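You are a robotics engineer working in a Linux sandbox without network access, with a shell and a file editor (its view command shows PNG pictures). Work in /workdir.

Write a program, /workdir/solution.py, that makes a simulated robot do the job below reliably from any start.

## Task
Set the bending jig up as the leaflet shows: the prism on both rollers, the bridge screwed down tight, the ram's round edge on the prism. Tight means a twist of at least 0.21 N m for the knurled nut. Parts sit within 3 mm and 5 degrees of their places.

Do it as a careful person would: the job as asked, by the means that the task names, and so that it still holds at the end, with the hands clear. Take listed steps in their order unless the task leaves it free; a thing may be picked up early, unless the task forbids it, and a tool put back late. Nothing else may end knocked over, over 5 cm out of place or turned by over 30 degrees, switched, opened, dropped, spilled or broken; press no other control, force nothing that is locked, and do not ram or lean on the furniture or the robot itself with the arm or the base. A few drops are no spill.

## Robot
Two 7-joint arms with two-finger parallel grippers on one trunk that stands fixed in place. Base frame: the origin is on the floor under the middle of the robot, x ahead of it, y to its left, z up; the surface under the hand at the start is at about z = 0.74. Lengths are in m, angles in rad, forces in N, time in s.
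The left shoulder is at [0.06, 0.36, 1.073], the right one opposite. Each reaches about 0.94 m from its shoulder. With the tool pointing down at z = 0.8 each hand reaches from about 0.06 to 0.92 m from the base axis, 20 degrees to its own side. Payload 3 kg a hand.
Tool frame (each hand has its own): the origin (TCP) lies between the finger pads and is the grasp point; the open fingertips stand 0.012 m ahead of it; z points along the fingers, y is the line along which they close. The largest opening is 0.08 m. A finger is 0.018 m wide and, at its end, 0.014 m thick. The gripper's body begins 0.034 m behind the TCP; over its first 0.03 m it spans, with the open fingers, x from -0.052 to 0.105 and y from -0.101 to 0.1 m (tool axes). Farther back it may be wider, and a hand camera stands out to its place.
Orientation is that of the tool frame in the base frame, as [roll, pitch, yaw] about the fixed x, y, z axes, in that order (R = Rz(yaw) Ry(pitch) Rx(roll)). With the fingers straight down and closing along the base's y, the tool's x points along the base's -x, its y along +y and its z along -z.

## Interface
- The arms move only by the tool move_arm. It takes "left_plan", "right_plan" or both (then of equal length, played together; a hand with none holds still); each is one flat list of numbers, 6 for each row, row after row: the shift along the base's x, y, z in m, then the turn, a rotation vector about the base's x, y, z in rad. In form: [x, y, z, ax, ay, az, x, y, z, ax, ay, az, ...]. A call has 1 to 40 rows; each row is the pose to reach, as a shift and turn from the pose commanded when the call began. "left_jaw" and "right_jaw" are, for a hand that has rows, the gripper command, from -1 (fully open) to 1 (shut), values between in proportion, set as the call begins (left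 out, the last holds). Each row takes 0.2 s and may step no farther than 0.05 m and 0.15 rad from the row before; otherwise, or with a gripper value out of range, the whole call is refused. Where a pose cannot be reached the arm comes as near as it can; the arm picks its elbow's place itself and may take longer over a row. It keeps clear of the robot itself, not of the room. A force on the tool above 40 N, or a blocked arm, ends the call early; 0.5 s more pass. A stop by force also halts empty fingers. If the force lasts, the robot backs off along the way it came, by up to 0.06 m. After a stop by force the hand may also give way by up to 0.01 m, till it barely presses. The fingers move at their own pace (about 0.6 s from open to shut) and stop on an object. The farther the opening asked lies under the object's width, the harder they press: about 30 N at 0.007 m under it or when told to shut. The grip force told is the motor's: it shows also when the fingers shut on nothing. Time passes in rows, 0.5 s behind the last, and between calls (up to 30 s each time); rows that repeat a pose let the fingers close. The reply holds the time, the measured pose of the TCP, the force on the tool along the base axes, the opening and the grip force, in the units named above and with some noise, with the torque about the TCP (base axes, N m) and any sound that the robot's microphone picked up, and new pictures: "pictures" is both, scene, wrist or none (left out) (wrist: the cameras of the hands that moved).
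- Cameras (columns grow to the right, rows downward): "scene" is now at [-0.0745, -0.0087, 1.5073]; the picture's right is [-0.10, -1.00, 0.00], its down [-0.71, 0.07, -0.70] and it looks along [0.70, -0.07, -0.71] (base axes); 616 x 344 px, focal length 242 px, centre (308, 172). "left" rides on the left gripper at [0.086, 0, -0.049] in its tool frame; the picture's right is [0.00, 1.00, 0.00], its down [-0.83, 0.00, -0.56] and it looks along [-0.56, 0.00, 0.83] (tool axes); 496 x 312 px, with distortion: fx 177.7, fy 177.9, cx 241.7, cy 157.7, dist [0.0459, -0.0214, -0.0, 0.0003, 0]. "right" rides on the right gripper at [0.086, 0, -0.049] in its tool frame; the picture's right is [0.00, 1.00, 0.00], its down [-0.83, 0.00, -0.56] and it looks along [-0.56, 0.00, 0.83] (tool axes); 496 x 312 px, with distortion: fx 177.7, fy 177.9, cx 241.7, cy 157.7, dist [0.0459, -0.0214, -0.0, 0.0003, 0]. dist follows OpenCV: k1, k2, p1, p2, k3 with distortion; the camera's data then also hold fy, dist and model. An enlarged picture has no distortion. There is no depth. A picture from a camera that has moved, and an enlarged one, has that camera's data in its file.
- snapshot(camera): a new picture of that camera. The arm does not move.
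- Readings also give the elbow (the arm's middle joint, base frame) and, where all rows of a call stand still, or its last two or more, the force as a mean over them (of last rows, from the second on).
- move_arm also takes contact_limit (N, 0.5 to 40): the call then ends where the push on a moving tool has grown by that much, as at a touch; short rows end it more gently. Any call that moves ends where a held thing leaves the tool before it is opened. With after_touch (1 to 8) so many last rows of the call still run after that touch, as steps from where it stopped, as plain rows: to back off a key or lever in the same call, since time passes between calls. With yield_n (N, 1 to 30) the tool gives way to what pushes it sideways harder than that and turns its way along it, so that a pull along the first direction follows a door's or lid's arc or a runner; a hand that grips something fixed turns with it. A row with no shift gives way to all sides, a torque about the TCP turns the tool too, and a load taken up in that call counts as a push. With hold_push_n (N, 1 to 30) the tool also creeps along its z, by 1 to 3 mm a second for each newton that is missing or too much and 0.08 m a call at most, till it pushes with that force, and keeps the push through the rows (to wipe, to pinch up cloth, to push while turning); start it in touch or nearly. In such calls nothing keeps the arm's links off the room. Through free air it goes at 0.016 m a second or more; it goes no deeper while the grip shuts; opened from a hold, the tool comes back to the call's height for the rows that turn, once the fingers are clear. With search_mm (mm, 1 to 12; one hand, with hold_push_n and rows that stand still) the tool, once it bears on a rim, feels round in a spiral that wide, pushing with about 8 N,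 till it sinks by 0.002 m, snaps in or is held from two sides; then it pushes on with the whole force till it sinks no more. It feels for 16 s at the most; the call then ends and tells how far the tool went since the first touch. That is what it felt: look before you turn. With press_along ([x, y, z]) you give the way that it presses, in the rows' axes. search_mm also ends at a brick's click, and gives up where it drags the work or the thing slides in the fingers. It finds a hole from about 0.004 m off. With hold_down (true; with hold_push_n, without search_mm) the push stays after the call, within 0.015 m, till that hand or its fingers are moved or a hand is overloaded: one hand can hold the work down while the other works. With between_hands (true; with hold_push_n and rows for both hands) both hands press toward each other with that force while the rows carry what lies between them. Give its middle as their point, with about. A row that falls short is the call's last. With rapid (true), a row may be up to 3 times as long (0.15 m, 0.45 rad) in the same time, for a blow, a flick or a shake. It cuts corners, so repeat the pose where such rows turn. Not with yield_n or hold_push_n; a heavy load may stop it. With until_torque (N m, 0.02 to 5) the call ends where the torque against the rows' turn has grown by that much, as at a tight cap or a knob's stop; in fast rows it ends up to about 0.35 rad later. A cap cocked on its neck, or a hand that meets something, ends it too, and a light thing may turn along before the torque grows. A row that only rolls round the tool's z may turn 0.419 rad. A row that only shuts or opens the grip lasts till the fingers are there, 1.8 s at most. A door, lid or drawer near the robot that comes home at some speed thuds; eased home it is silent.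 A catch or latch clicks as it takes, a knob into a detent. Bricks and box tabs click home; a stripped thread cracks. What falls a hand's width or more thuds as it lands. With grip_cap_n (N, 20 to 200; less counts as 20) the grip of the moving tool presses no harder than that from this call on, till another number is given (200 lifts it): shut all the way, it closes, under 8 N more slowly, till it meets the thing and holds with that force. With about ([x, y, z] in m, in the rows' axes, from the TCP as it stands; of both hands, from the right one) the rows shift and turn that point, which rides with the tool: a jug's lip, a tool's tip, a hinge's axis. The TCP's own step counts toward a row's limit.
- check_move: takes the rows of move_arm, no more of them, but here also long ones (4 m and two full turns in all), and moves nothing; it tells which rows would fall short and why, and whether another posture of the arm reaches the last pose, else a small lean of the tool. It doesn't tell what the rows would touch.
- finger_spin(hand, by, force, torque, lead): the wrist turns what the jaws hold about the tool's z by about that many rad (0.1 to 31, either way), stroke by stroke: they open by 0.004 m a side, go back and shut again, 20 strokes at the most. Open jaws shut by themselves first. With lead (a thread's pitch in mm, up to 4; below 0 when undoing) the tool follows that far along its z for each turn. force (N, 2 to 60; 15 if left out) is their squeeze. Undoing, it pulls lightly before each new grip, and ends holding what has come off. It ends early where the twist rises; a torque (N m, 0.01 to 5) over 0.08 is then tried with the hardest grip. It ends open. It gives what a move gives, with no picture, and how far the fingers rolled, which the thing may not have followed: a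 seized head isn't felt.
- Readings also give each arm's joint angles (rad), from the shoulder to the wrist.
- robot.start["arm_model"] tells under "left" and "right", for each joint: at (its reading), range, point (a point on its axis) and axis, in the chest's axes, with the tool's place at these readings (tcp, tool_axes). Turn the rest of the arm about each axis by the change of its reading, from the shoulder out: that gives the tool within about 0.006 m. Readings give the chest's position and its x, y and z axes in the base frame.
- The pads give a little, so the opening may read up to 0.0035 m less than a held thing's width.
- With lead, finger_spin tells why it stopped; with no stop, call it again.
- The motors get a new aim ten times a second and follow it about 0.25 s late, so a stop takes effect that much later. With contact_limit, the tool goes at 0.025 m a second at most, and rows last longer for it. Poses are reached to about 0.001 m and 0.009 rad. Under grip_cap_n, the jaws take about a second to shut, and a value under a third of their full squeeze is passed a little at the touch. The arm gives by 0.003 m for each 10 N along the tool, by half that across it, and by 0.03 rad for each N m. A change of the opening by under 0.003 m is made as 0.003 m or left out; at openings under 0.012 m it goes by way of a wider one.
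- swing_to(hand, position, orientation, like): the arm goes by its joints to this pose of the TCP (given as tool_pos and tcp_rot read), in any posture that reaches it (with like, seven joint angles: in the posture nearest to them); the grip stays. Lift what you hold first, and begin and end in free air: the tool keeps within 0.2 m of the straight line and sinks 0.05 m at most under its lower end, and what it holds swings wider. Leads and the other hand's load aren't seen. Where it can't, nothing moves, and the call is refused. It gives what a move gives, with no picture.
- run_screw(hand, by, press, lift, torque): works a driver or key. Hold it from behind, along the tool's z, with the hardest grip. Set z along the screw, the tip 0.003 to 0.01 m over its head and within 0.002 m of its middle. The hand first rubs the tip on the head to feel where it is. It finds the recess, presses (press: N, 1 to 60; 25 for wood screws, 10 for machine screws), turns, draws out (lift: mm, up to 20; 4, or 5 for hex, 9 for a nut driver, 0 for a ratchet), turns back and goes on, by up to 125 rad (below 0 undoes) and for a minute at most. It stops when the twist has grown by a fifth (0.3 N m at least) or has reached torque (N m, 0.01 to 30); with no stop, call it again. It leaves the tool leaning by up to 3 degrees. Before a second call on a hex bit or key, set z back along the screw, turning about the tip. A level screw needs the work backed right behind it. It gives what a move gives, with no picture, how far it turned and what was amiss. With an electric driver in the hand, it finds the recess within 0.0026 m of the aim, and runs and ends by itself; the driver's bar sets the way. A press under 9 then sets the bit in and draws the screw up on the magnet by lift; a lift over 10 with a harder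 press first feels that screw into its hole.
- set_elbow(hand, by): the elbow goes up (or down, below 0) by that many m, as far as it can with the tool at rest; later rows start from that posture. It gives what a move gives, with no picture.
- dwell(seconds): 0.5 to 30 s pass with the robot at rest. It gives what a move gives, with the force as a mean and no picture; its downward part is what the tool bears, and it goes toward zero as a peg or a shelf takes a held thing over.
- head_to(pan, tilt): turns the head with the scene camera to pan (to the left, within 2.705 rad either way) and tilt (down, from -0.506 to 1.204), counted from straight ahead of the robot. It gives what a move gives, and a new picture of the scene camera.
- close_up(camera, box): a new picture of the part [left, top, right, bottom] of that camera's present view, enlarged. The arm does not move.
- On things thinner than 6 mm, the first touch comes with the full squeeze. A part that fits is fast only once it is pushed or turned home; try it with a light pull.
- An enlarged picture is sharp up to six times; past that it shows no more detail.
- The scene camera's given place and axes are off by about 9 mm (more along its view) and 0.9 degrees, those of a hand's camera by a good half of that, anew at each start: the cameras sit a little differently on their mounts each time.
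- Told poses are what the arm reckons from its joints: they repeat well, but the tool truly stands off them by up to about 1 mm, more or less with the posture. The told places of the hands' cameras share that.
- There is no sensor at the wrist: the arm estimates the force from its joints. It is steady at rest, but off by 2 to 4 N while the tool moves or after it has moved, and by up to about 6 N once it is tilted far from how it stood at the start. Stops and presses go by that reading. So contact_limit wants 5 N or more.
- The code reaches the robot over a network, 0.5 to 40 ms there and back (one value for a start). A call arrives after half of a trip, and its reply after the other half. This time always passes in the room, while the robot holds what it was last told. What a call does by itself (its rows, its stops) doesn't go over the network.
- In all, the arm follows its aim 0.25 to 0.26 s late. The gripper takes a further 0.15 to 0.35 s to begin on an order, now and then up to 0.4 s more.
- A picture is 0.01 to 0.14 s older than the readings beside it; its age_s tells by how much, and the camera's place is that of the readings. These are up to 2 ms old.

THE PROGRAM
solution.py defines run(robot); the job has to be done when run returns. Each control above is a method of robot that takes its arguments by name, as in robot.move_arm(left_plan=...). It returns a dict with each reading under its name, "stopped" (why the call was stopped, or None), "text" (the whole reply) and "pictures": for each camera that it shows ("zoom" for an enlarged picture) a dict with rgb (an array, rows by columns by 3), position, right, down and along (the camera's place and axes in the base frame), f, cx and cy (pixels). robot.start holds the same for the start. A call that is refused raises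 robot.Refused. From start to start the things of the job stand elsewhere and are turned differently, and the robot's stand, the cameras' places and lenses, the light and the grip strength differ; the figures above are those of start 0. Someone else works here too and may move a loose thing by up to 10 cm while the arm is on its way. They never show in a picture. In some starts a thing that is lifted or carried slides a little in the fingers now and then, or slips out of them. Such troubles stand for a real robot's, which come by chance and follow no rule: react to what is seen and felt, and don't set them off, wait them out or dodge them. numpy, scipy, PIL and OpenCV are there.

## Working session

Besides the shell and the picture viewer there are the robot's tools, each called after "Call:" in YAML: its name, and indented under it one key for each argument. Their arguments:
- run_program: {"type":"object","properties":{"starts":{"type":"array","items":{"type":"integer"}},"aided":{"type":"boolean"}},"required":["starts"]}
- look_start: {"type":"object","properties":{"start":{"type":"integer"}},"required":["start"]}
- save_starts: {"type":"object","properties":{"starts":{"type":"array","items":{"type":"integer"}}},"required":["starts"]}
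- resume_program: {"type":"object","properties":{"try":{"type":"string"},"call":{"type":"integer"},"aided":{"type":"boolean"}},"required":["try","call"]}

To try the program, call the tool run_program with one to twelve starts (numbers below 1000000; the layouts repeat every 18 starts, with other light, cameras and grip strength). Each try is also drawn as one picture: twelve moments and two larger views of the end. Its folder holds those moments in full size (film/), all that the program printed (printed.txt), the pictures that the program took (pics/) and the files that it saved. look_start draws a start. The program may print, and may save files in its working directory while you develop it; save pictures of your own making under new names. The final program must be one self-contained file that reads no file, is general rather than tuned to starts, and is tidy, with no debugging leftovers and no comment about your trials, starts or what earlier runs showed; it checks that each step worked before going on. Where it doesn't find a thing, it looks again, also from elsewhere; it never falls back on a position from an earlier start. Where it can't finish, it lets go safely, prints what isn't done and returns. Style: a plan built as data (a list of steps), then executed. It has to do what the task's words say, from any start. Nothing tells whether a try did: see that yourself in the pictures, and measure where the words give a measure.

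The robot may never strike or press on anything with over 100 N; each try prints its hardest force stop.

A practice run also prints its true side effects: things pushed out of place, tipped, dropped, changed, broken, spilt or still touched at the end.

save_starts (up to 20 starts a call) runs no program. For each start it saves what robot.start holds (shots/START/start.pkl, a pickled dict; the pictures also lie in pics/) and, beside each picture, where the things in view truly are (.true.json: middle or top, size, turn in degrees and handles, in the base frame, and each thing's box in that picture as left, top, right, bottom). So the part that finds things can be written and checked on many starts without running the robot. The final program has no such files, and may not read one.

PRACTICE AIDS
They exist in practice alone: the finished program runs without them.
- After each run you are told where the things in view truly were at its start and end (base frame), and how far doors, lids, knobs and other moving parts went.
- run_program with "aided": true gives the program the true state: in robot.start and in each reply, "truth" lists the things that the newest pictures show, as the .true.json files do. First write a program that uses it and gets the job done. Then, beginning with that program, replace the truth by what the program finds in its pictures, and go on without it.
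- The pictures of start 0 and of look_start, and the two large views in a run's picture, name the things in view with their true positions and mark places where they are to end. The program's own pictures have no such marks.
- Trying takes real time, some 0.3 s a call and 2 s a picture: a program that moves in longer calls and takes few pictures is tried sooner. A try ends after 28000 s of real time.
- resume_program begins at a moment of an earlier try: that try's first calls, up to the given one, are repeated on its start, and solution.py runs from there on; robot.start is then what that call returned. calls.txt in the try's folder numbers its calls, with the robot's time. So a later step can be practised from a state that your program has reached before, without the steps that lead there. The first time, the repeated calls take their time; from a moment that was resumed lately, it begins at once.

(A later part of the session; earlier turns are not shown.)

View /workdir/tmp/m.png

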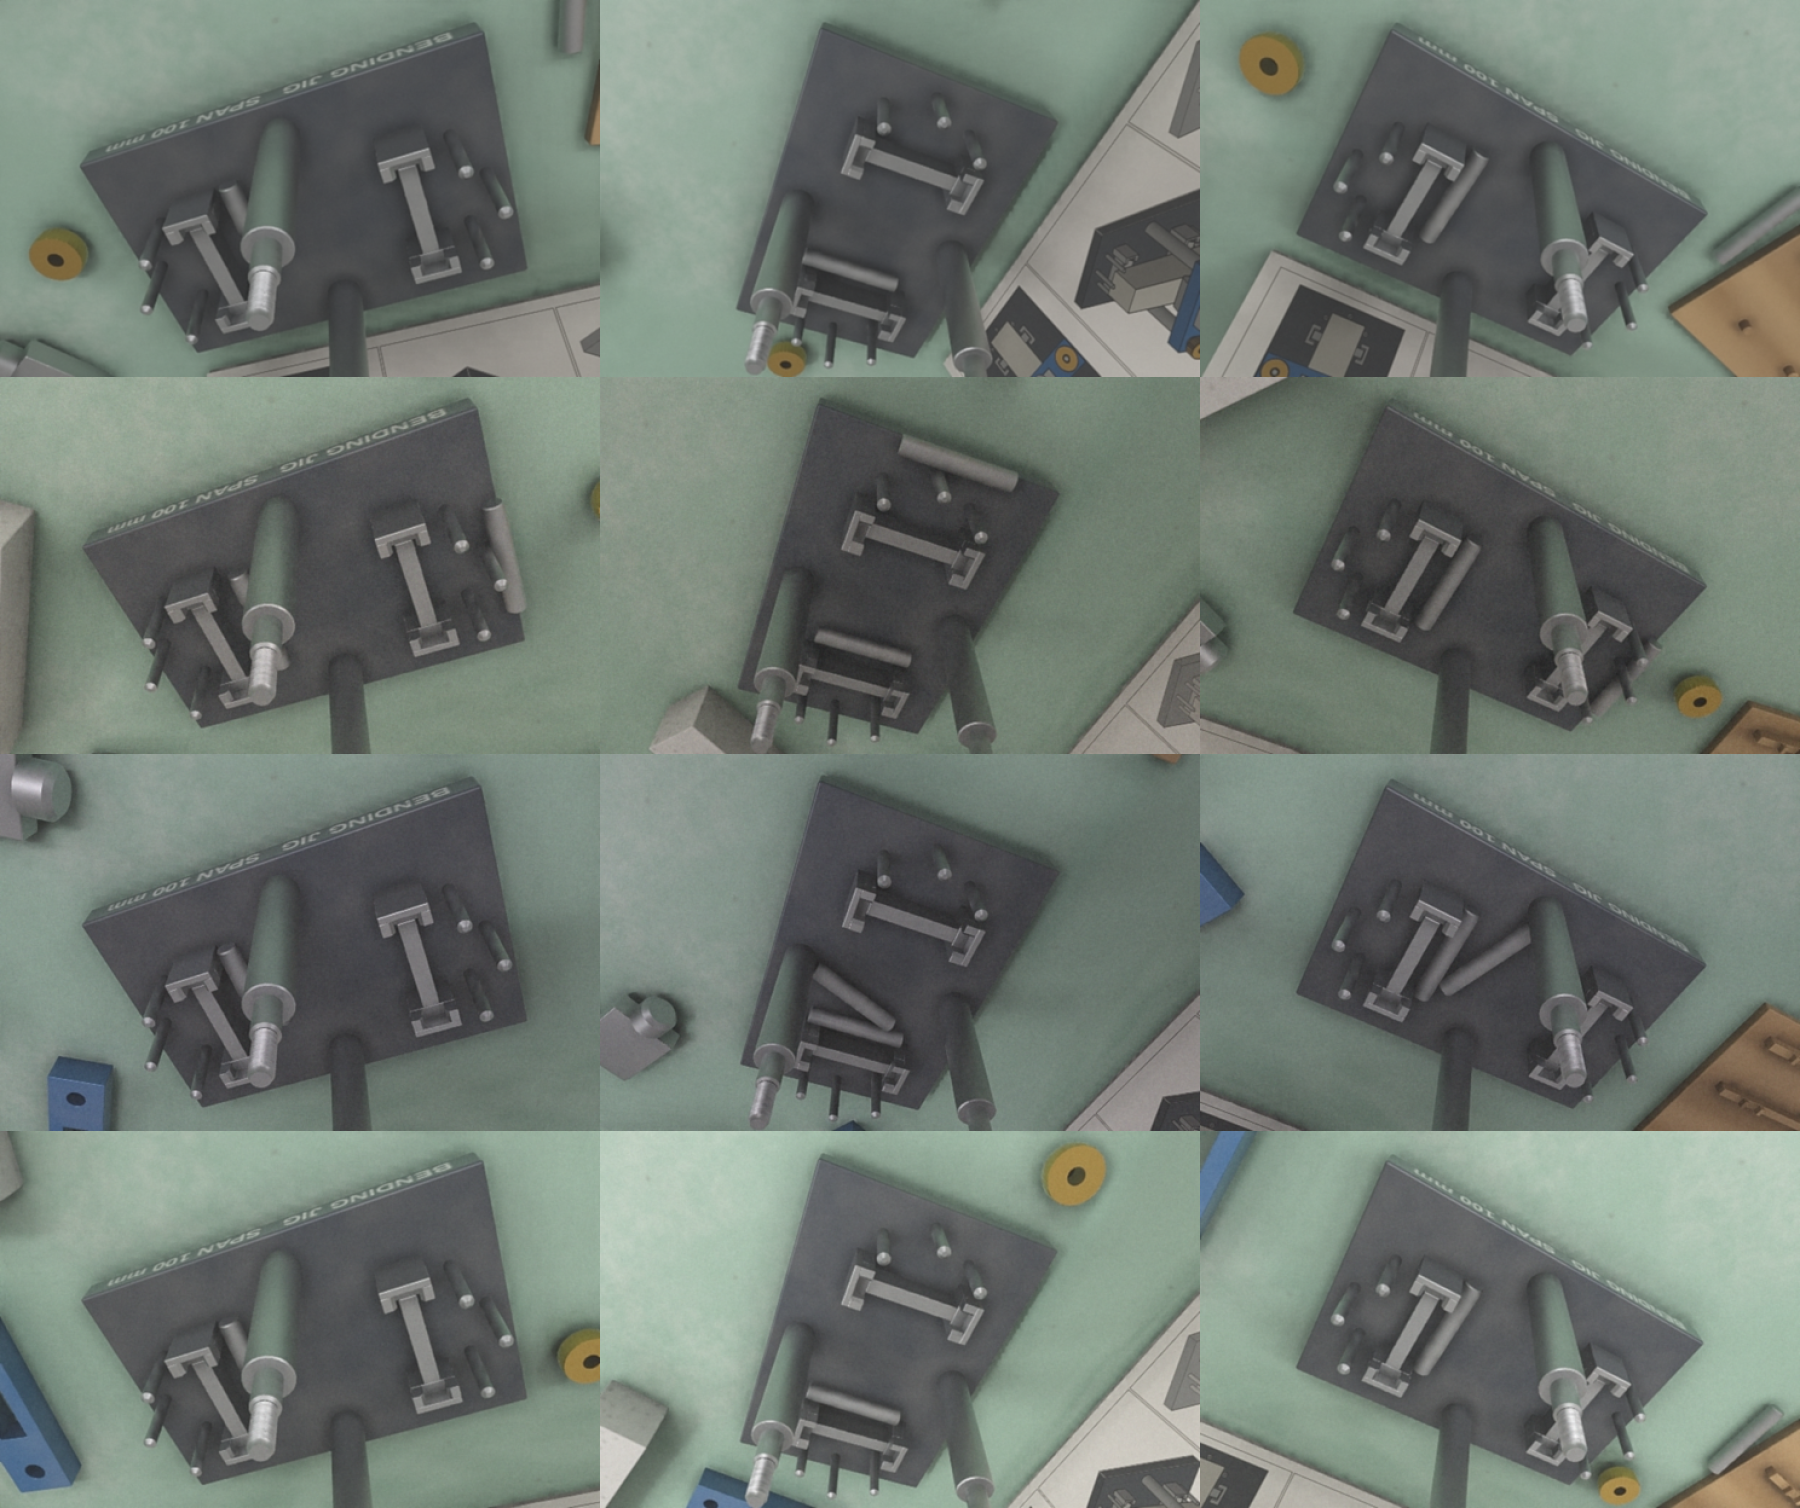

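```bash
cd /workdir && wc -l src/*.py && cat src/a_geom.py src/b_models.py
```

```text
   481 src/a_geom.py
   177 src/b_models.py
   200 src/c_find.py
   308 src/d_arm.py
   285 src/e_choose.py
   272 src/f_look.py
   367 src/g_job.py
  2090 total
"""Sets the bending jig up: rollers, prism, bridge, two nuts screwed tight, and the ram.

Things are found by fitting their shapes to the cameras' pictures. Grips and ways are chosen against a model of the
table and the arms. PLAN, at the end, lists the steps; each is checked, and done anew after a mishap.
"""
import contextlib
import heapq
import itertools
from functools import cached_property, lru_cache
from typing import NamedTuple

import cv2
import numpy as np
from scipy.optimize import least_squares
from scipy.spatial import ConvexHull
from scipy.spatial.transform import Rotation

HANDS = ("left", "right")
X, Y, Z = np.eye(3)
LEVEL = 0.74
RANGE = np.array([[0.2, -0.62], [1.12, 0.62]])
deg = np.radians


# ---------------------------------------------------------------- frames

def frame(p=(0, 0, 0), R=None):
    T = np.eye(4)
    T[:3, 3] = p
    if R is not None:
        T[:3, :3] = R
    return T


def rot(vector):
    return cv2.Rodrigues(np.asarray(vector, float))[0]


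def rotvec(R):
    return Rotation.from_matrix(R[:3, :3]).as_rotvec()


def turn(axis, angle):
    return frame(R=rot(np.multiply(axis, angle)))


def shift(x=0.0, y=0.0, z=0.0):
    return frame((x, y, z))


def twist(v):
    return frame(v[:3], rot(v[3:]))


def inv(T):
    return frame(-T[:3, :3].T @ T[:3, 3], T[:3, :3].T)


def apply(T, points):
    return np.asarray(points, float) @ T[:3, :3].T + T[:3, 3]


def unit(v):
    return v / np.maximum(np.linalg.norm(v, axis=-1, keepdims=True), 1e-12)


def heading(v):
    return np.arctan2(v[1], v[0])


def angle_between(a, b):
    return np.arccos(np.clip(unit(a) @ unit(b), -1, 1))


def apart(A, B):
    """Distance and angle between two frames."""
    return np.linalg.norm(A[:3, 3] - B[:3, 3]), np.linalg.norm(rotvec(A[:3, :3] @ B[:3, :3].T))


def between(A, B, s):
    w = rotvec(B[:3, :3] @ A[:3, :3].T)
    return frame(A[:3, 3] + s * (B[:3, 3] - A[:3, 3]), rot(s * w) @ A[:3, :3])


DOWN = frame(R=np.diag([-1.0, 1.0, -1.0]))


def tool_pose(p, yaw=0.0, lean=(0, 0, 0)):
    """The tool with its fingers down, leant by a rotation vector and then turned about the vertical."""
    return frame(p, rot(yaw * Z) @ rot(lean)) @ DOWN


def yaw_and_lean(T):
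    R = (T @ DOWN)[:3, :3]
    lean = unit(np.cross(Z, R[:, 2])) * angle_between(Z, R[:, 2])
    yaw = heading((rot(-lean) @ R)[:, 0])
    return yaw, rot(-yaw * Z) @ lean


def line(A, B, step=0.04):
    distance, angle = apart(A, B)
    n = int(max(distance / step, angle / 0.13)) + 1
    return [between(A, B, (i + 1) / n) for i in range(n)]


def raised(T, z):
    return shift(z=z - T[2, 3]) @ T


# ---------------------------------------------------------------- shapes

def ring(radius, z, n=16):
    a = np.arange(n) * 2 * np.pi / n
    return np.c_[radius * np.cos(a), radius * np.sin(a), np.full(n, z)]


def corners(xs, ys, zs):
    return np.array(list(itertools.product(xs, ys, zs)), float)


class Shape:
    """Convex solids, which hide and collide, and the lines that a camera sees of them."""

    def __init__(self):
        self.solids, self.tips, self.lines, self.seams, self.circles, self.cones = [], [], [], [], [], []

    def solid(self, points, drawn=True):
        hull = ConvexHull(points)
        _, first, face = np.unique(np.round(hull.equations, 5) + 0.0, axis=0, return_index=True,
                                   return_inverse=True)
        self.solids.append((hull.equations[first], hull.points[hull.simplices]))
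        self.tips.append(hull.points[hull.vertices])
        for i, (corner, others) in enumerate(zip(hull.simplices, hull.neighbors)):
            for k, j in enumerate(others):
                ends, normals = hull.points[np.delete(corner, k)], hull.equations[[i, j], :3]
                if drawn and j > i and normals[0] @ normals[1] < 0.8:
                    self.lines.append(ends)
                elif drawn and j > i and normals[0] @ normals[1] < 0.999:
                    self.seams.append((ends, normals))
        return self

    def box(self, xs, ys, zs, drawn=True):
        return self.solid(corners(xs, ys, zs), drawn)

    def round(self, profile, at=np.eye(4), drawn=True, rims=None):
        """A convex solid of revolution about the z of `at`, from (radius, z) pairs."""
        self.solid(apply(at, np.vstack([ring(r, z) for r, z in profile])), False)
        if drawn:
            self.circles += [(at, r, z) for i, (r, z) in enumerate(profile) if rims is None or i in rims]
            self.cones += [(at, a[0], a[1], b[1]) for a, b in zip(profile, profile[1:]) if a[0] == b[0]]
        return self

    def circle(self, radius, z, at=np.eye(4)):
        self.circles.append((at, radius, z))
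        return self

    def polyline(self, points):
        self.lines += [np.array(pair, float) for pair in zip(points, points[1:])]
        return self

    @cached_property
    def vertices(self):
        return np.vstack(self.tips)

    @cached_property
    def bounds(self):
        return np.array([self.vertices.min(axis=0), self.vertices.max(axis=0)])

    @cached_property
    def middle(self):
        return self.bounds.mean(axis=0)

    @cached_property
    def hull(self):
        return corners(*self.bounds.T)

    @cached_property
    def planes(self):
        sizes = [len(p) for p, _ in self.solids]
        return np.vstack([p for p, _ in self.solids]), np.cumsum([0] + sizes[:-1])

    @cached_property
    def skin(self):
        """Points all over the surface."""
        points, step = [], max(0.003, np.ptp(self.bounds, axis=0).max() / 50)
        for a, b, c in np.vstack([t for _, t in self.solids]):
            a, b, c = max(((a, b, c), (b, c, a), (c, a, b)), key=lambda t: -np.linalg.norm(t[1] - t[2]))
            nu, nv = (int(np.linalg.norm(d) / step * 1.5) + 2 for d in (b - a, c - b))
            u, v = np.mgrid[0:1:nu * 1j, 0:1:nv * 1j].reshape(2, -1, 1)
            points.append(a + u * (b - a) + u * v * (c - b))
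        points = np.vstack(points)
        return np.vstack([self.vertices, points[np.unique(np.round(points / step), axis=0, return_index=True)[1]]])

    def distance(self, points):
        """A lower bound of each point's distance; below zero inside."""
        planes, starts = self.planes
        return np.maximum.reduceat(points @ planes[:, :3].T + planes[:, 3], starts, axis=1).min(axis=1)

    def hides(self, eye, points, inset=0.0004):
        """Which points have a solid between them and the eye."""
        planes, starts = self.planes
        near = planes[:, :3] @ eye + planes[:, 3] + inset
        far = points @ planes[:, :3].T + planes[:, 3] + inset
        t = near / np.where(near == far, 1e-12, near - far)
        enter = np.where(near > 0, np.where(far > 0, 2.0, t), 0.0)
        leave = np.where((near <= 0) & (far > 0), t, 1.0)
        return (np.maximum.reduceat(enter, starts, axis=1) < np.minimum.reduceat(leave, starts, axis=1)).any(axis=1)

    def outline(self, eye, step):
        """Points and directions of the lines that are seen from the eye."""
        lines, points, ways = list(self.lines), [], []
        lines += [ends for ends, normals in self.seams if np.prod(normals @ (eye - ends[0])) < 0]
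        for at, r, z0, z1 in self.cones:
            e = apply(inv(at), eye)
            spread = np.arccos(min(1.0, r / max(np.hypot(e[0], e[1]), 1e-9)))
            for a in (heading(e) - spread, heading(e) + spread):
                lines.append(apply(at, [[r * np.cos(a), r * np.sin(a), z] for z in (z0, z1)]))
        for a, b in lines:
            n = int(np.linalg.norm(b - a) / step)
            points.append(a + (b - a) * (np.arange(n)[:, None] + 0.5) / max(n, 1))
            ways.append(np.tile(unit(b - a), (n, 1)))
        for at, r, z in self.circles:
            rim = ring(r, z, max(6, int(2 * np.pi * r / step)))
            points.append(apply(at, rim))
            ways.append(unit(np.cross(Z, rim)) @ at[:3, :3].T)
        points, ways = np.vstack(points), np.vstack(ways)
        seen = ~self.hides(eye, points) if self.solids else np.ones(len(points), bool)
        return points[seen], ways[seen]


# ---------------------------------------------------------------- pictures

class Mount:
    """How a camera truly sits, against its told place, and the tint that it gives the table."""

    def __init__(self):
        self.pose, self.table = np.eye(4), np.zeros(3)


class View:
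    """A picture with its camera's geometry, and the means to enlarge it round some points."""

    def __init__(self, picture, mount, closer=None):
        self.rgb = np.asarray(picture["rgb"])
        self.smooth = cv2.GaussianBlur(self.rgb.astype(np.float32), (0, 0), 0.7)
        axes = np.column_stack([picture[k] for k in ("right", "down", "along")])
        self.told = frame(picture["position"], Rotation.from_matrix(axes).as_matrix())
        self.mount, self.tool, self.hand, self.closer = mount, None, [], closer
        self.focal = np.array([picture["f"], picture.get("fy", picture["f"])])
        self.centre = np.array([picture["cx"], picture["cy"]]) - 0.5
        self.dist = picture.get("dist", (0.0, 0.0))[:2]
        self.size = np.array(self.rgb.shape[1::-1])

    @property
    def pose(self):
        return self.told @ self.mount.pose

    def project(self, points):
        q = apply(inv(self.pose), points)
        xy = q[..., :2] / np.maximum(q[..., 2:], 1e-3)
        r2 = np.minimum((xy ** 2).sum(axis=-1, keepdims=True), 3.0)
        return xy * (1 + self.dist[0] * r2 + self.dist[1] * r2 ** 2) * self.focal + self.centre

    def rays(self, pixels):
        bent = xy = (np.asarray(pixels, float) - self.centre) / self.focal
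        for _ in range(6):
            r2 = np.minimum((xy ** 2).sum(axis=-1, keepdims=True), 3.0)
            xy = bent / (1 + self.dist[0] * r2 + self.dist[1] * r2 ** 2)
        return np.concatenate([xy, np.ones_like(xy[..., :1])], axis=-1) @ self.pose[:3, :3].T

    def on_level(self, pixels, z):
        rays, eye = self.rays(pixels), self.pose[:3, 3]
        return eye + rays * (z - eye[2]) / np.minimum(rays[..., 2:], -1e-3)

    def inside(self, pixels, border=2):
        return ((pixels > border) & (pixels < self.size - 1 - border)).all(axis=-1)

    def tints(self, pixels):
        """Red and blue against green, and brightness: all as logarithms, and against the table's."""
        light = np.log(self.sample(pixels) + 2)
        return light @ np.array([[1, 0, 1 / 3], [-1, -1, 1 / 3], [0, 1, 1 / 3]]) - self.mount.table

    def pixel_size(self, point):
        return max(apply(inv(self.pose), point)[2], 0.03) / self.focal[0]

    def sample(self, pixels, image=None):
        flat = pixels.astype(np.float32).reshape(len(pixels), -1, 2)
        image = self.smooth if image is None else image
        values = cv2.remap(image, flat, None, cv2.INTER_LINEAR, borderMode=cv2.BORDER_REPLICATE)
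        return values.reshape(pixels.shape[:-1] + image.shape[2:])


class Camera:
    def __init__(self, robot, name):
        self.robot, self.name, self.mount = robot, name, Mount()
        self.whole = View(robot.start["pictures"][name], self.mount)
        pixels = self.whole.project(corners(np.linspace(*RANGE[:, 0], 60), np.linspace(*RANGE[:, 1], 100), (LEVEL,)))
        tints = self.whole.tints(pixels[self.whole.inside(pixels)])
        pallor = tints[:, 0] + tints[:, 1]
        self.mount.table = np.median(tints[pallor < np.percentile(pallor, 15) + 0.05], axis=0)

    def take(self, points=None, told=None):
        """A new picture: all that the camera sees, or enlarged round the points."""
        if points is None:
            return View(self.robot.snapshot(camera=self.name)["pictures"][self.name], self.mount, self.take)
        if told is not None:
            self.whole.told = told
        full = self.whole.size
        pixels = np.clip(self.whole.project(points), 0, full)
        size = full * np.clip(((np.ptp(pixels, axis=0) + 8) / full).max(), 1 / 5, 1)
        corner = np.clip((pixels.min(axis=0) + pixels.max(axis=0) - size) / 2, 0, full - size)
        box = [int(round(v)) for v in (*corner, *(corner + size))]
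        return View(self.robot.close_up(camera=self.name, box=box)["pictures"]["zoom"], self.mount, self.take)


class Thing:
    def __init__(self, kind, shape, pose):
        self.kind, self.shape, self.pose = kind, shape, pose
        self.seat, self.views, self.checked = None, [], False

    @property
    def place(self):
        return self.pose[:3, 3]

    @property
    def middle(self):
        return apply(self.pose, self.shape.middle)

    @property
    def hull(self):
        return apply(self.pose, self.shape.hull)

    @property
    def surroundings(self):
        return self.middle + 1.3 * (self.hull - self.middle)

    @property
    def bottom(self):
        return apply(self.pose, self.shape.vertices)[:, 2].min()

    @property
    def aloft(self):
        """Whether it lies higher than anything but the jig could hold it."""
        return self.bottom > LEVEL + 0.03

    def at(self, pose):
        return Thing(self.kind, self.shape, pose)

    def distance(self, points):
        return self.shape.distance(apply(inv(self.pose), points))

    def hides(self, eye, points, inset=-0.001):
        back = inv(self.pose)
        return self.shape.hides(apply(back, eye), apply(back, points), inset)


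class Seated(Thing):
    """A part that sits in the jig, and so goes with it."""

    def __init__(self, kind, jig, seat):
        self.kind, self.shape, self.jig, self.seat = kind, SHAPES[kind], jig, seat

    @property
    def pose(self):
        return self.jig.pose @ self.seat


class Edges:
    """A thing's lines in a view, and the picture's steps of colour across them."""

    def __init__(self, view, thing, reach, screens=(), spacing=5):
        self.view, self.thing = view, thing
        eye = view.pose[:3, 3]
        self.scale = view.pixel_size(thing.place)
        points, ways = thing.shape.outline(apply(inv(thing.pose), eye), spacing * self.scale)
        world = apply(thing.pose, points)
        pixels = view.project(world)
        along = view.project(apply(thing.pose, points + 1e-4 * ways)) - pixels
        keep = view.inside(pixels, 3) & (np.linalg.norm(along, axis=1) > 0.25e-4 / self.scale)
        if thing.kind == "ram":
            keep &= world[:, 2] > LEVEL + 0.008  # steel mirrors the table, so its lowest lines don't show
        for screen in screens:
            if screen is not thing and keep.any():
                keep[keep] = ~screen.hides(eye, world[keep])
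        self.points, self.pixels, along = points[keep], pixels[keep], unit(along[keep])
        self.normals = along[:, ::-1] * (1, -1)
        self.reach = int(np.clip(reach / self.scale, 3, 120))
        self.steps = np.zeros((0, 2 * self.reach + 1))
        if keep.any():
            across = np.arange(-self.reach - 1, self.reach + 2)[None, :, None] * self.normals[:, None]
            colour = sum(view.sample(self.pixels[:, None] + across + k * along[:, None]) for k in (-1.5, 0, 1.5)) / 3
            light = 40 + colour.mean(axis=2)
            change = np.linalg.norm(colour[:, 2:] - colour[:, :-2], axis=2) / light[:, 1:-1]
            self.steps = change / (change + 0.1)

    def offsets(self):
        """How far each line has moved across itself since the picture was sampled, in pixels."""
        moved = self.view.project(apply(self.thing.pose, self.points)) - self.pixels
        return (moved * self.normals).sum(axis=1)

    def nearest(self, offsets, width):
        """The likeliest step near each offset, and its weight."""
        s = self.steps
        peak = (s[:, 1:-1] >= s[:, :-2]) & (s[:, 1:-1] > s[:, 2:]) & (s[:, 1:-1] > 0.25)
        bend = np.minimum(s[:, :-2] - 2 * s[:, 1:-1] + s[:, 2:], -1e-6)
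        where = np.arange(1 - self.reach, self.reach) + np.clip(0.5 * (s[:, :-2] - s[:, 2:]) / bend, -0.5, 0.5)
        weight = peak * s[:, 1:-1] ** 2 / (1 + ((where - offsets[:, None]) / width) ** 2) ** 2
        best = np.arange(len(s)), weight.argmax(axis=1)
        return where[best], weight[best]

    def borne_out(self):
        """Which of the lines' points lie on a step of the picture."""
        if not len(self.points):
            return []
        offsets, width = self.offsets(), max(1.2, 0.0005 / self.scale)
        where, weight = self.nearest(offsets, width)
        return (weight > 0) & (np.abs(where - offsets) < width)


def supports(edges):
    """For each view, the share of the lines that it bears out."""
    points = [np.concatenate([e.borne_out() for e in same]) for _, same in itertools.groupby(edges, lambda e: e.view)]
    return [float(p.sum() / max(len(p), 1)) for p in points]


class Freedom:
    """Ways in which a pose may change: twists in the frame `about`, scaled to what is expected."""

    def __init__(self, owner, spread, about=None):
        self.owner, self.first = owner, owner.pose.copy()
        self.about = self.first if about is None else about
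        self.twists = np.diag(np.asarray(spread, float))[np.flatnonzero(spread)]
        self.value = np.zeros(len(self.twists))

    def set(self, value):
        self.value = np.array(value, float)
        self.owner.pose = self.about @ twist(self.value @ self.twists) @ inv(self.about) @ self.first


def slopes(edges, freedoms):
    """The offsets of all lines, and how they change with each freedom."""
    base, columns = np.concatenate([e.offsets() for e in edges]), []
    for freedom in freedoms:
        value = freedom.value
        for step in 0.01 * np.eye(len(value)):
            freedom.set(value + step)
            columns.append((np.concatenate([e.offsets() for e in edges]) - base) / 0.01)
        freedom.set(value)
    return base, np.column_stack(columns)


def fit(pairs, freedoms, widths=(0.002, 0.001, 0.0005, 0.0003)):
    """Moves the poses till the lines of each (view, thing, screens) lie on the picture's; gives their edges."""
    for width in widths:
        edges = [Edges(view, thing, 3 * width, screens) for view, thing, screens in pairs]
        used = [e for e in edges if len(e.points)]
        for _ in range(4 if used else 0):
            base, J = slopes(used, freedoms)
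            parts = np.split(base, np.cumsum([len(e.points) for e in used])[:-1])
            found = [e.nearest(o, max(0.8, width / e.scale)) for e, o in zip(used, parts)]
            where, weight = (np.concatenate(v) for v in zip(*found))
            value = np.concatenate([f.value for f in freedoms])
            JW = J.T * weight * 0.1
            value += np.linalg.solve(JW @ J + np.eye(len(value)), JW @ (where - base) - value)
            for f, v in zip(freedoms, np.split(value, np.cumsum([len(f.value) for f in freedoms])[:-1])):
                f.set(v)
    return edges


def best_fit(pairs, freedom, starts, widths, least=0.0):
    """The best of some fits from within a freedom's spread; it gives up if the first has less support than `least`."""
    results = []
    for k, start in enumerate(np.random.default_rng(0).uniform(-1, 1, (starts, len(freedom.value)))):
        freedom.set(start * (k > 0))
        support = supports(fit(pairs, [freedom], widths))
        results.append((np.mean(support) - 0.004 * freedom.value @ freedom.value, freedom.value, support))
        if min(support) > 0.9 or (k == 0 and max(support) < least):
            break
    _, value, support = max(results, key=lambda r: r[0])
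    freedom.set(value)
    return support


# ---------------------------------------------------------------- the things of the job
# Each lies in its own frame with z up from its underside. The jig's x runs along the prism, its y along the bridge.

POST_Y, SPAN_X, CHANNEL_Y = 0.048, 0.05, -0.035
ROLLER_Z, PRISM_Z, BRIDGE_Z, NUT_Z, RAM_Z, STUD_Z = 0.0348, 0.0445, 0.1043, 0.1223, 0.0845, 0.14
CAMERA = frame((0.086, 0, -0.0485), rot(-0.5975 * Y) @ rot(np.pi / 2 * Z))


def rectangle(x, y, z):
    return [(-x, -y, z), (x, -y, z), (x, y, z), (-x, y, z), (-x, -y, z)]


def jig_shape():
    s = Shape().box((-0.095, 0.095), (-0.065, 0.065), (0, 0.016))
    for k in (-1, 1):
        post, x = shift(y=k * POST_Y), k * SPAN_X
        s.round([(0.0089, 0.016), (0.0089, BRIDGE_Z)], post, rims=[1])
        s.round([(0.005, BRIDGE_Z), (0.005, 0.1213)], post, rims=[0])
        s.round([(0.004, 0.1213), (0.004, 0.138), (0.003, STUD_Z)], post, rims=[2])
        s.box((x - 0.004, x + 0.004), (-0.024, 0.024), (0.016, 0.034))
        for j in (-1, 1):
            s.box((x - 0.011, x + 0.011), (j * 0.0308, j * 0.034), (0.016, 0.042))
            s.box((x - 0.011, x + 0.011), (j * 0.024, j * 0.0308), (0.016, 0.034))
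            for i in (-1, 1):
                s.box((x + i * 0.0056, x + i * 0.011), (j * 0.024, j * 0.0308), (0.034, 0.042))
        for px, py in ((0.072, 0.024), (0.072, -0.024), (0.084, 0)):
            s.round([(0.003, 0.016), (0.003, 0.0527), (0.0012, 0.0543)], shift(k * px, py), rims=[1])
    return s


def board_shape():
    s = Shape().box((-0.07, 0.07), (-0.075, 0.075), (0, 0.0078))
    for y in (CHANNEL_Y - 0.022, CHANNEL_Y + 0.022):
        s.box((-0.055, 0.055), (y - 0.003, y + 0.003), (0.0078, 0.0157))
        for x in (-0.038, -0.022, 0.022, 0.038):
            s.box((x - 0.002, x + 0.002), (y - 0.003, y + 0.003), (0.0157, 0.02), drawn=False)
    for x in (-0.03, 0.03):
        s.round([(0.003, 0.0078), (0.003, 0.015)], shift(x, 0.045))
    return s


def roller_shape(sides=True):
    profile = [(0.0045, -0.03), (0.005, -0.0294), (0.005, 0.0294), (0.0045, 0.03)]
    s = Shape().round(profile, shift(z=0.005) @ turn(X, np.pi / 2))
    s.cones *= sides
    return s


def bridge_shape():
    s = Shape().box((-0.016, 0.016), (-0.063, 0.063), (0, 0.018))
    for z in (0, 0.018):
        s.polyline(rectangle(0.008, 0.0226, z)).circle(0.0054, z, shift(y=POST_Y)).circle(0.0054, z, shift(y=-POST_Y))
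    return s


def ram_shape():
    nose = [(0.005 * np.cos(a), 0.005 - 0.005 * np.sin(a)) for a in np.linspace(0.2, np.pi / 2, 5)]
    side = [(k * x, z) for x, z in [(0.0068, 0.062), (0.0068, 0.012)] + nose for k in (-1, 1)]
    s = Shape().solid(np.array([(x, y, z) for x, z in side for y in (-0.0218, 0.0218)]))
    return s.round([(0.012, 0.062), (0.012, 0.0743), (0.009, 0.0773)])


def nut_shape():
    s = Shape().round([(0.0138, 0.005), (0.0138, 0.015)]).round([(0.008, 0), (0.008, 0.005)], rims=[0])
    return s.circle(0.0042, 0.015).circle(0.0042, 0)


SHAPES = {
    "jig": jig_shape(),
    "board": board_shape(),
    "holder": Shape().box((-0.025, 0.025), (-0.04, 0.04), (0, 0.028)).polyline(rectangle(0.008, 0.023, 0.028)),
    "leaflet": Shape().solid(np.vstack([corners((-0.21, 0.21), (-0.094, 0.094), (0,)),
                                        corners((-0.21, 0.21), (0,), (0.265,))])),
    "roller": roller_shape(),
    "prism": Shape().box((-0.08, 0.08), (-0.02, 0.02), (0, 0.04)),
    "bridge": bridge_shape(),
    "nut": nut_shape(),
    "ram": ram_shape(),
}


def body_shape(side):
    """The gripper without its fingers, with the camera and the wrist's plug and lug, in the tool's frame."""
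    s = Shape().solid(np.vstack([corners((-0.016, 0.016), (-0.095, 0.095), (-0.034,)),
                                 corners((-0.02, 0.02), (-0.101, 0.101), (-0.04, -0.1))]), False)
    s.box((-0.052, -0.028), (-0.016, 0.016), (-0.081, -0.044), False)
    s.solid(apply(CAMERA, corners((-0.015, 0.015), (-0.014, 0.014), (-0.028, 0.002))), False)
    s.solid(np.vstack([corners((0.025,), (-0.006, 0.006), (-0.104, -0.088)),
                       corners((0.08,), (-0.006, 0.006), (-0.08, -0.064))]), False)
    s.round([(0.032, -0.11), (0.032, -0.09)], drawn=False).round([(0.045, -0.19), (0.045, -0.11)], drawn=False)
    for lug in (turn(Z, 0), turn(Z, -np.pi / 4)):
        s.solid(apply(lug, corners((-0.024, 0.024), (0, side * 0.097), (-0.145, -0.11))), False)
    return s.box((-0.015, 0.015), (0, -side * 0.104), (-0.128, -0.1), False)


@lru_cache(64)
def finger_shape(gap):
    """Both fingers at an opening; the lines are the dark pads' edges that the hand's camera sees."""
    s, g = Shape(), gap / 2
    for k in (-1, 1):
        inner, root, outer = k * (g + np.array([0.0005, 0.008, 0.0089]))
        s.box((-0.0088, 0.0088), (k * g, k * (g + 0.0142)), (-0.006, 0.012), False)
        s.solid(np.vstack([corners((-0.0088, 0.0088), (root, k * (g + 0.0142)), (-0.006,)),
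                           corners((-0.0105, 0.0105), (k * (g + 0.01), k * (g + 0.026)), (-0.023, -0.034))]), False)
        s.polyline([(0.0088, inner, 0.0087), (0.0088, outer, 0.0087), (0.0088, outer, -0.006)])
        s.polyline([(x, y, -0.0061) for x, y in ((0.0088, inner), (0.0088, root), (-0.0088, root), (-0.0088, inner))])
    return s


PALM = Shape().box((-0.016, 0.016), (-0.095, 0.095), (-0.05, -0.034), False)


class Handling(NamedTuple):
    """How a part is held and put in."""
    holds: list  # points between the pads, each with the line along which they close and the part's width there
    makeshifts: list  # more of them, only good for moving it on the table
    presses: list  # points over which fingertips may bear on it to slide it
    alike: list  # the turns that leave the part as it was
    back: float  # how far the tool's origin stays behind the point that is held
    entry: float  # how high over its seat it is clear of the jig
    release: float = 0.0  # how high over its seat it is let go
    press: float = 0.004  # how much farther the hand goes to feel it bear
    rest: float = 0.0  # how high over its seat it then stays

    @property
    def rise(self):
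        return self.entry - self.release + 0.012


def spins(axis, step, through=(0, 0, 0)):
    return np.array([frame(through) @ turn(axis, a) @ inv(frame(through)) for a in deg(np.arange(0, 360, step))])


def products(first, second):
    return (np.asarray(first)[:, None] @ np.asarray(second)[None]).reshape(-1, 4, 4)


HANDLING = {
    "roller": Handling(holds=[((0, 0, 0.005), T[:3, 0], 0.01) for T in spins(Y, 10)[:18]],
                       makeshifts=[((x, 0, 0.005), Y, 0.06) for x in (0, -0.006, 0.006)]
                       + [((0, y, 0.005), T[:3, 0], 0.01) for y in (-0.02, 0.02) for T in spins(Y, 20)[:9]],
                       presses=[(0, 0, 0.005)], alike=products(spins(Z, 180), spins(Y, 10, (0, 0, 0.005))),
                       back=0.0085, entry=0.013),
    "prism": Handling(holds=[((x, 0, 0.02), Y, 0.04) for x in (-0.031, 0.031)], makeshifts=[((0, 0, 0.02), Y, 0.04)],
                      presses=corners((0, -0.045, 0.045), (0,), (0.02,)), alike=spins(Z, 180),
                      back=0.008, entry=0.016),
    "bridge": Handling(holds=[((0, y, 0.009), X, 0.032) for y in (0, -0.012, 0.012)],
                       makeshifts=[((0, y, 0.009), X, 0.032) for y in (-0.03, 0.03)]
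                       + [((x, 0, 0.009), Z, 0.018) for x in (-0.013, 0.013)],
                       presses=corners((0,), (-0.034, 0.034, -0.056, 0.056), (0.009,)), alike=spins(Z, 180),
                       back=0.007, entry=0.041),
    "nut": Handling(holds=[((0, 0, 0.01), T[:3, 0], 0.0276) for T in spins(Z, 15)[:12]], makeshifts=[],
                    presses=[(0, 0, 0.01)], alike=spins(Z, 15),
                    back=0.005, entry=0.0225, release=0.0082, rest=0.0075),
    "ram": Handling(holds=[((0, 0, 0.0608), Y, 0.0436)],
                    makeshifts=[((0, 0, z), Y, 0.0436) for z in (0.025, 0.042)]
                    + [((0, y, 0.042), X, 0.0136) for y in (-0.013, 0.013)],
                    presses=corners((0,), (0, -0.01, 0.01), (0.033,)), alike=spins(Z, 180),
                    back=0.0035, entry=0.044, release=0.0035, press=0.0),
}


TURNS = {"nut": spins(Z, 1), "roller": products(spins(Z, 180), spins(Y, 1, (0, 0, 0.005)))}
THIN = {"bridge": Z, "ram": X}


def on_edge(part):
    """Whether a flat part stands on a narrow side."""
    return part.kind in THIN and abs(part.pose[2, :3] @ THIN[part.kind]) < 0.3


def aligned(kind, pose, like):
    """Of the poses in which a thing looks the same, the one that is turned least from another."""
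    poses = pose @ TURNS.get(kind, spins(Z, 180))
    return poses[np.argmax((poses[:, :3, :3] * like[:3, :3]).sum(axis=(1, 2)))]
```

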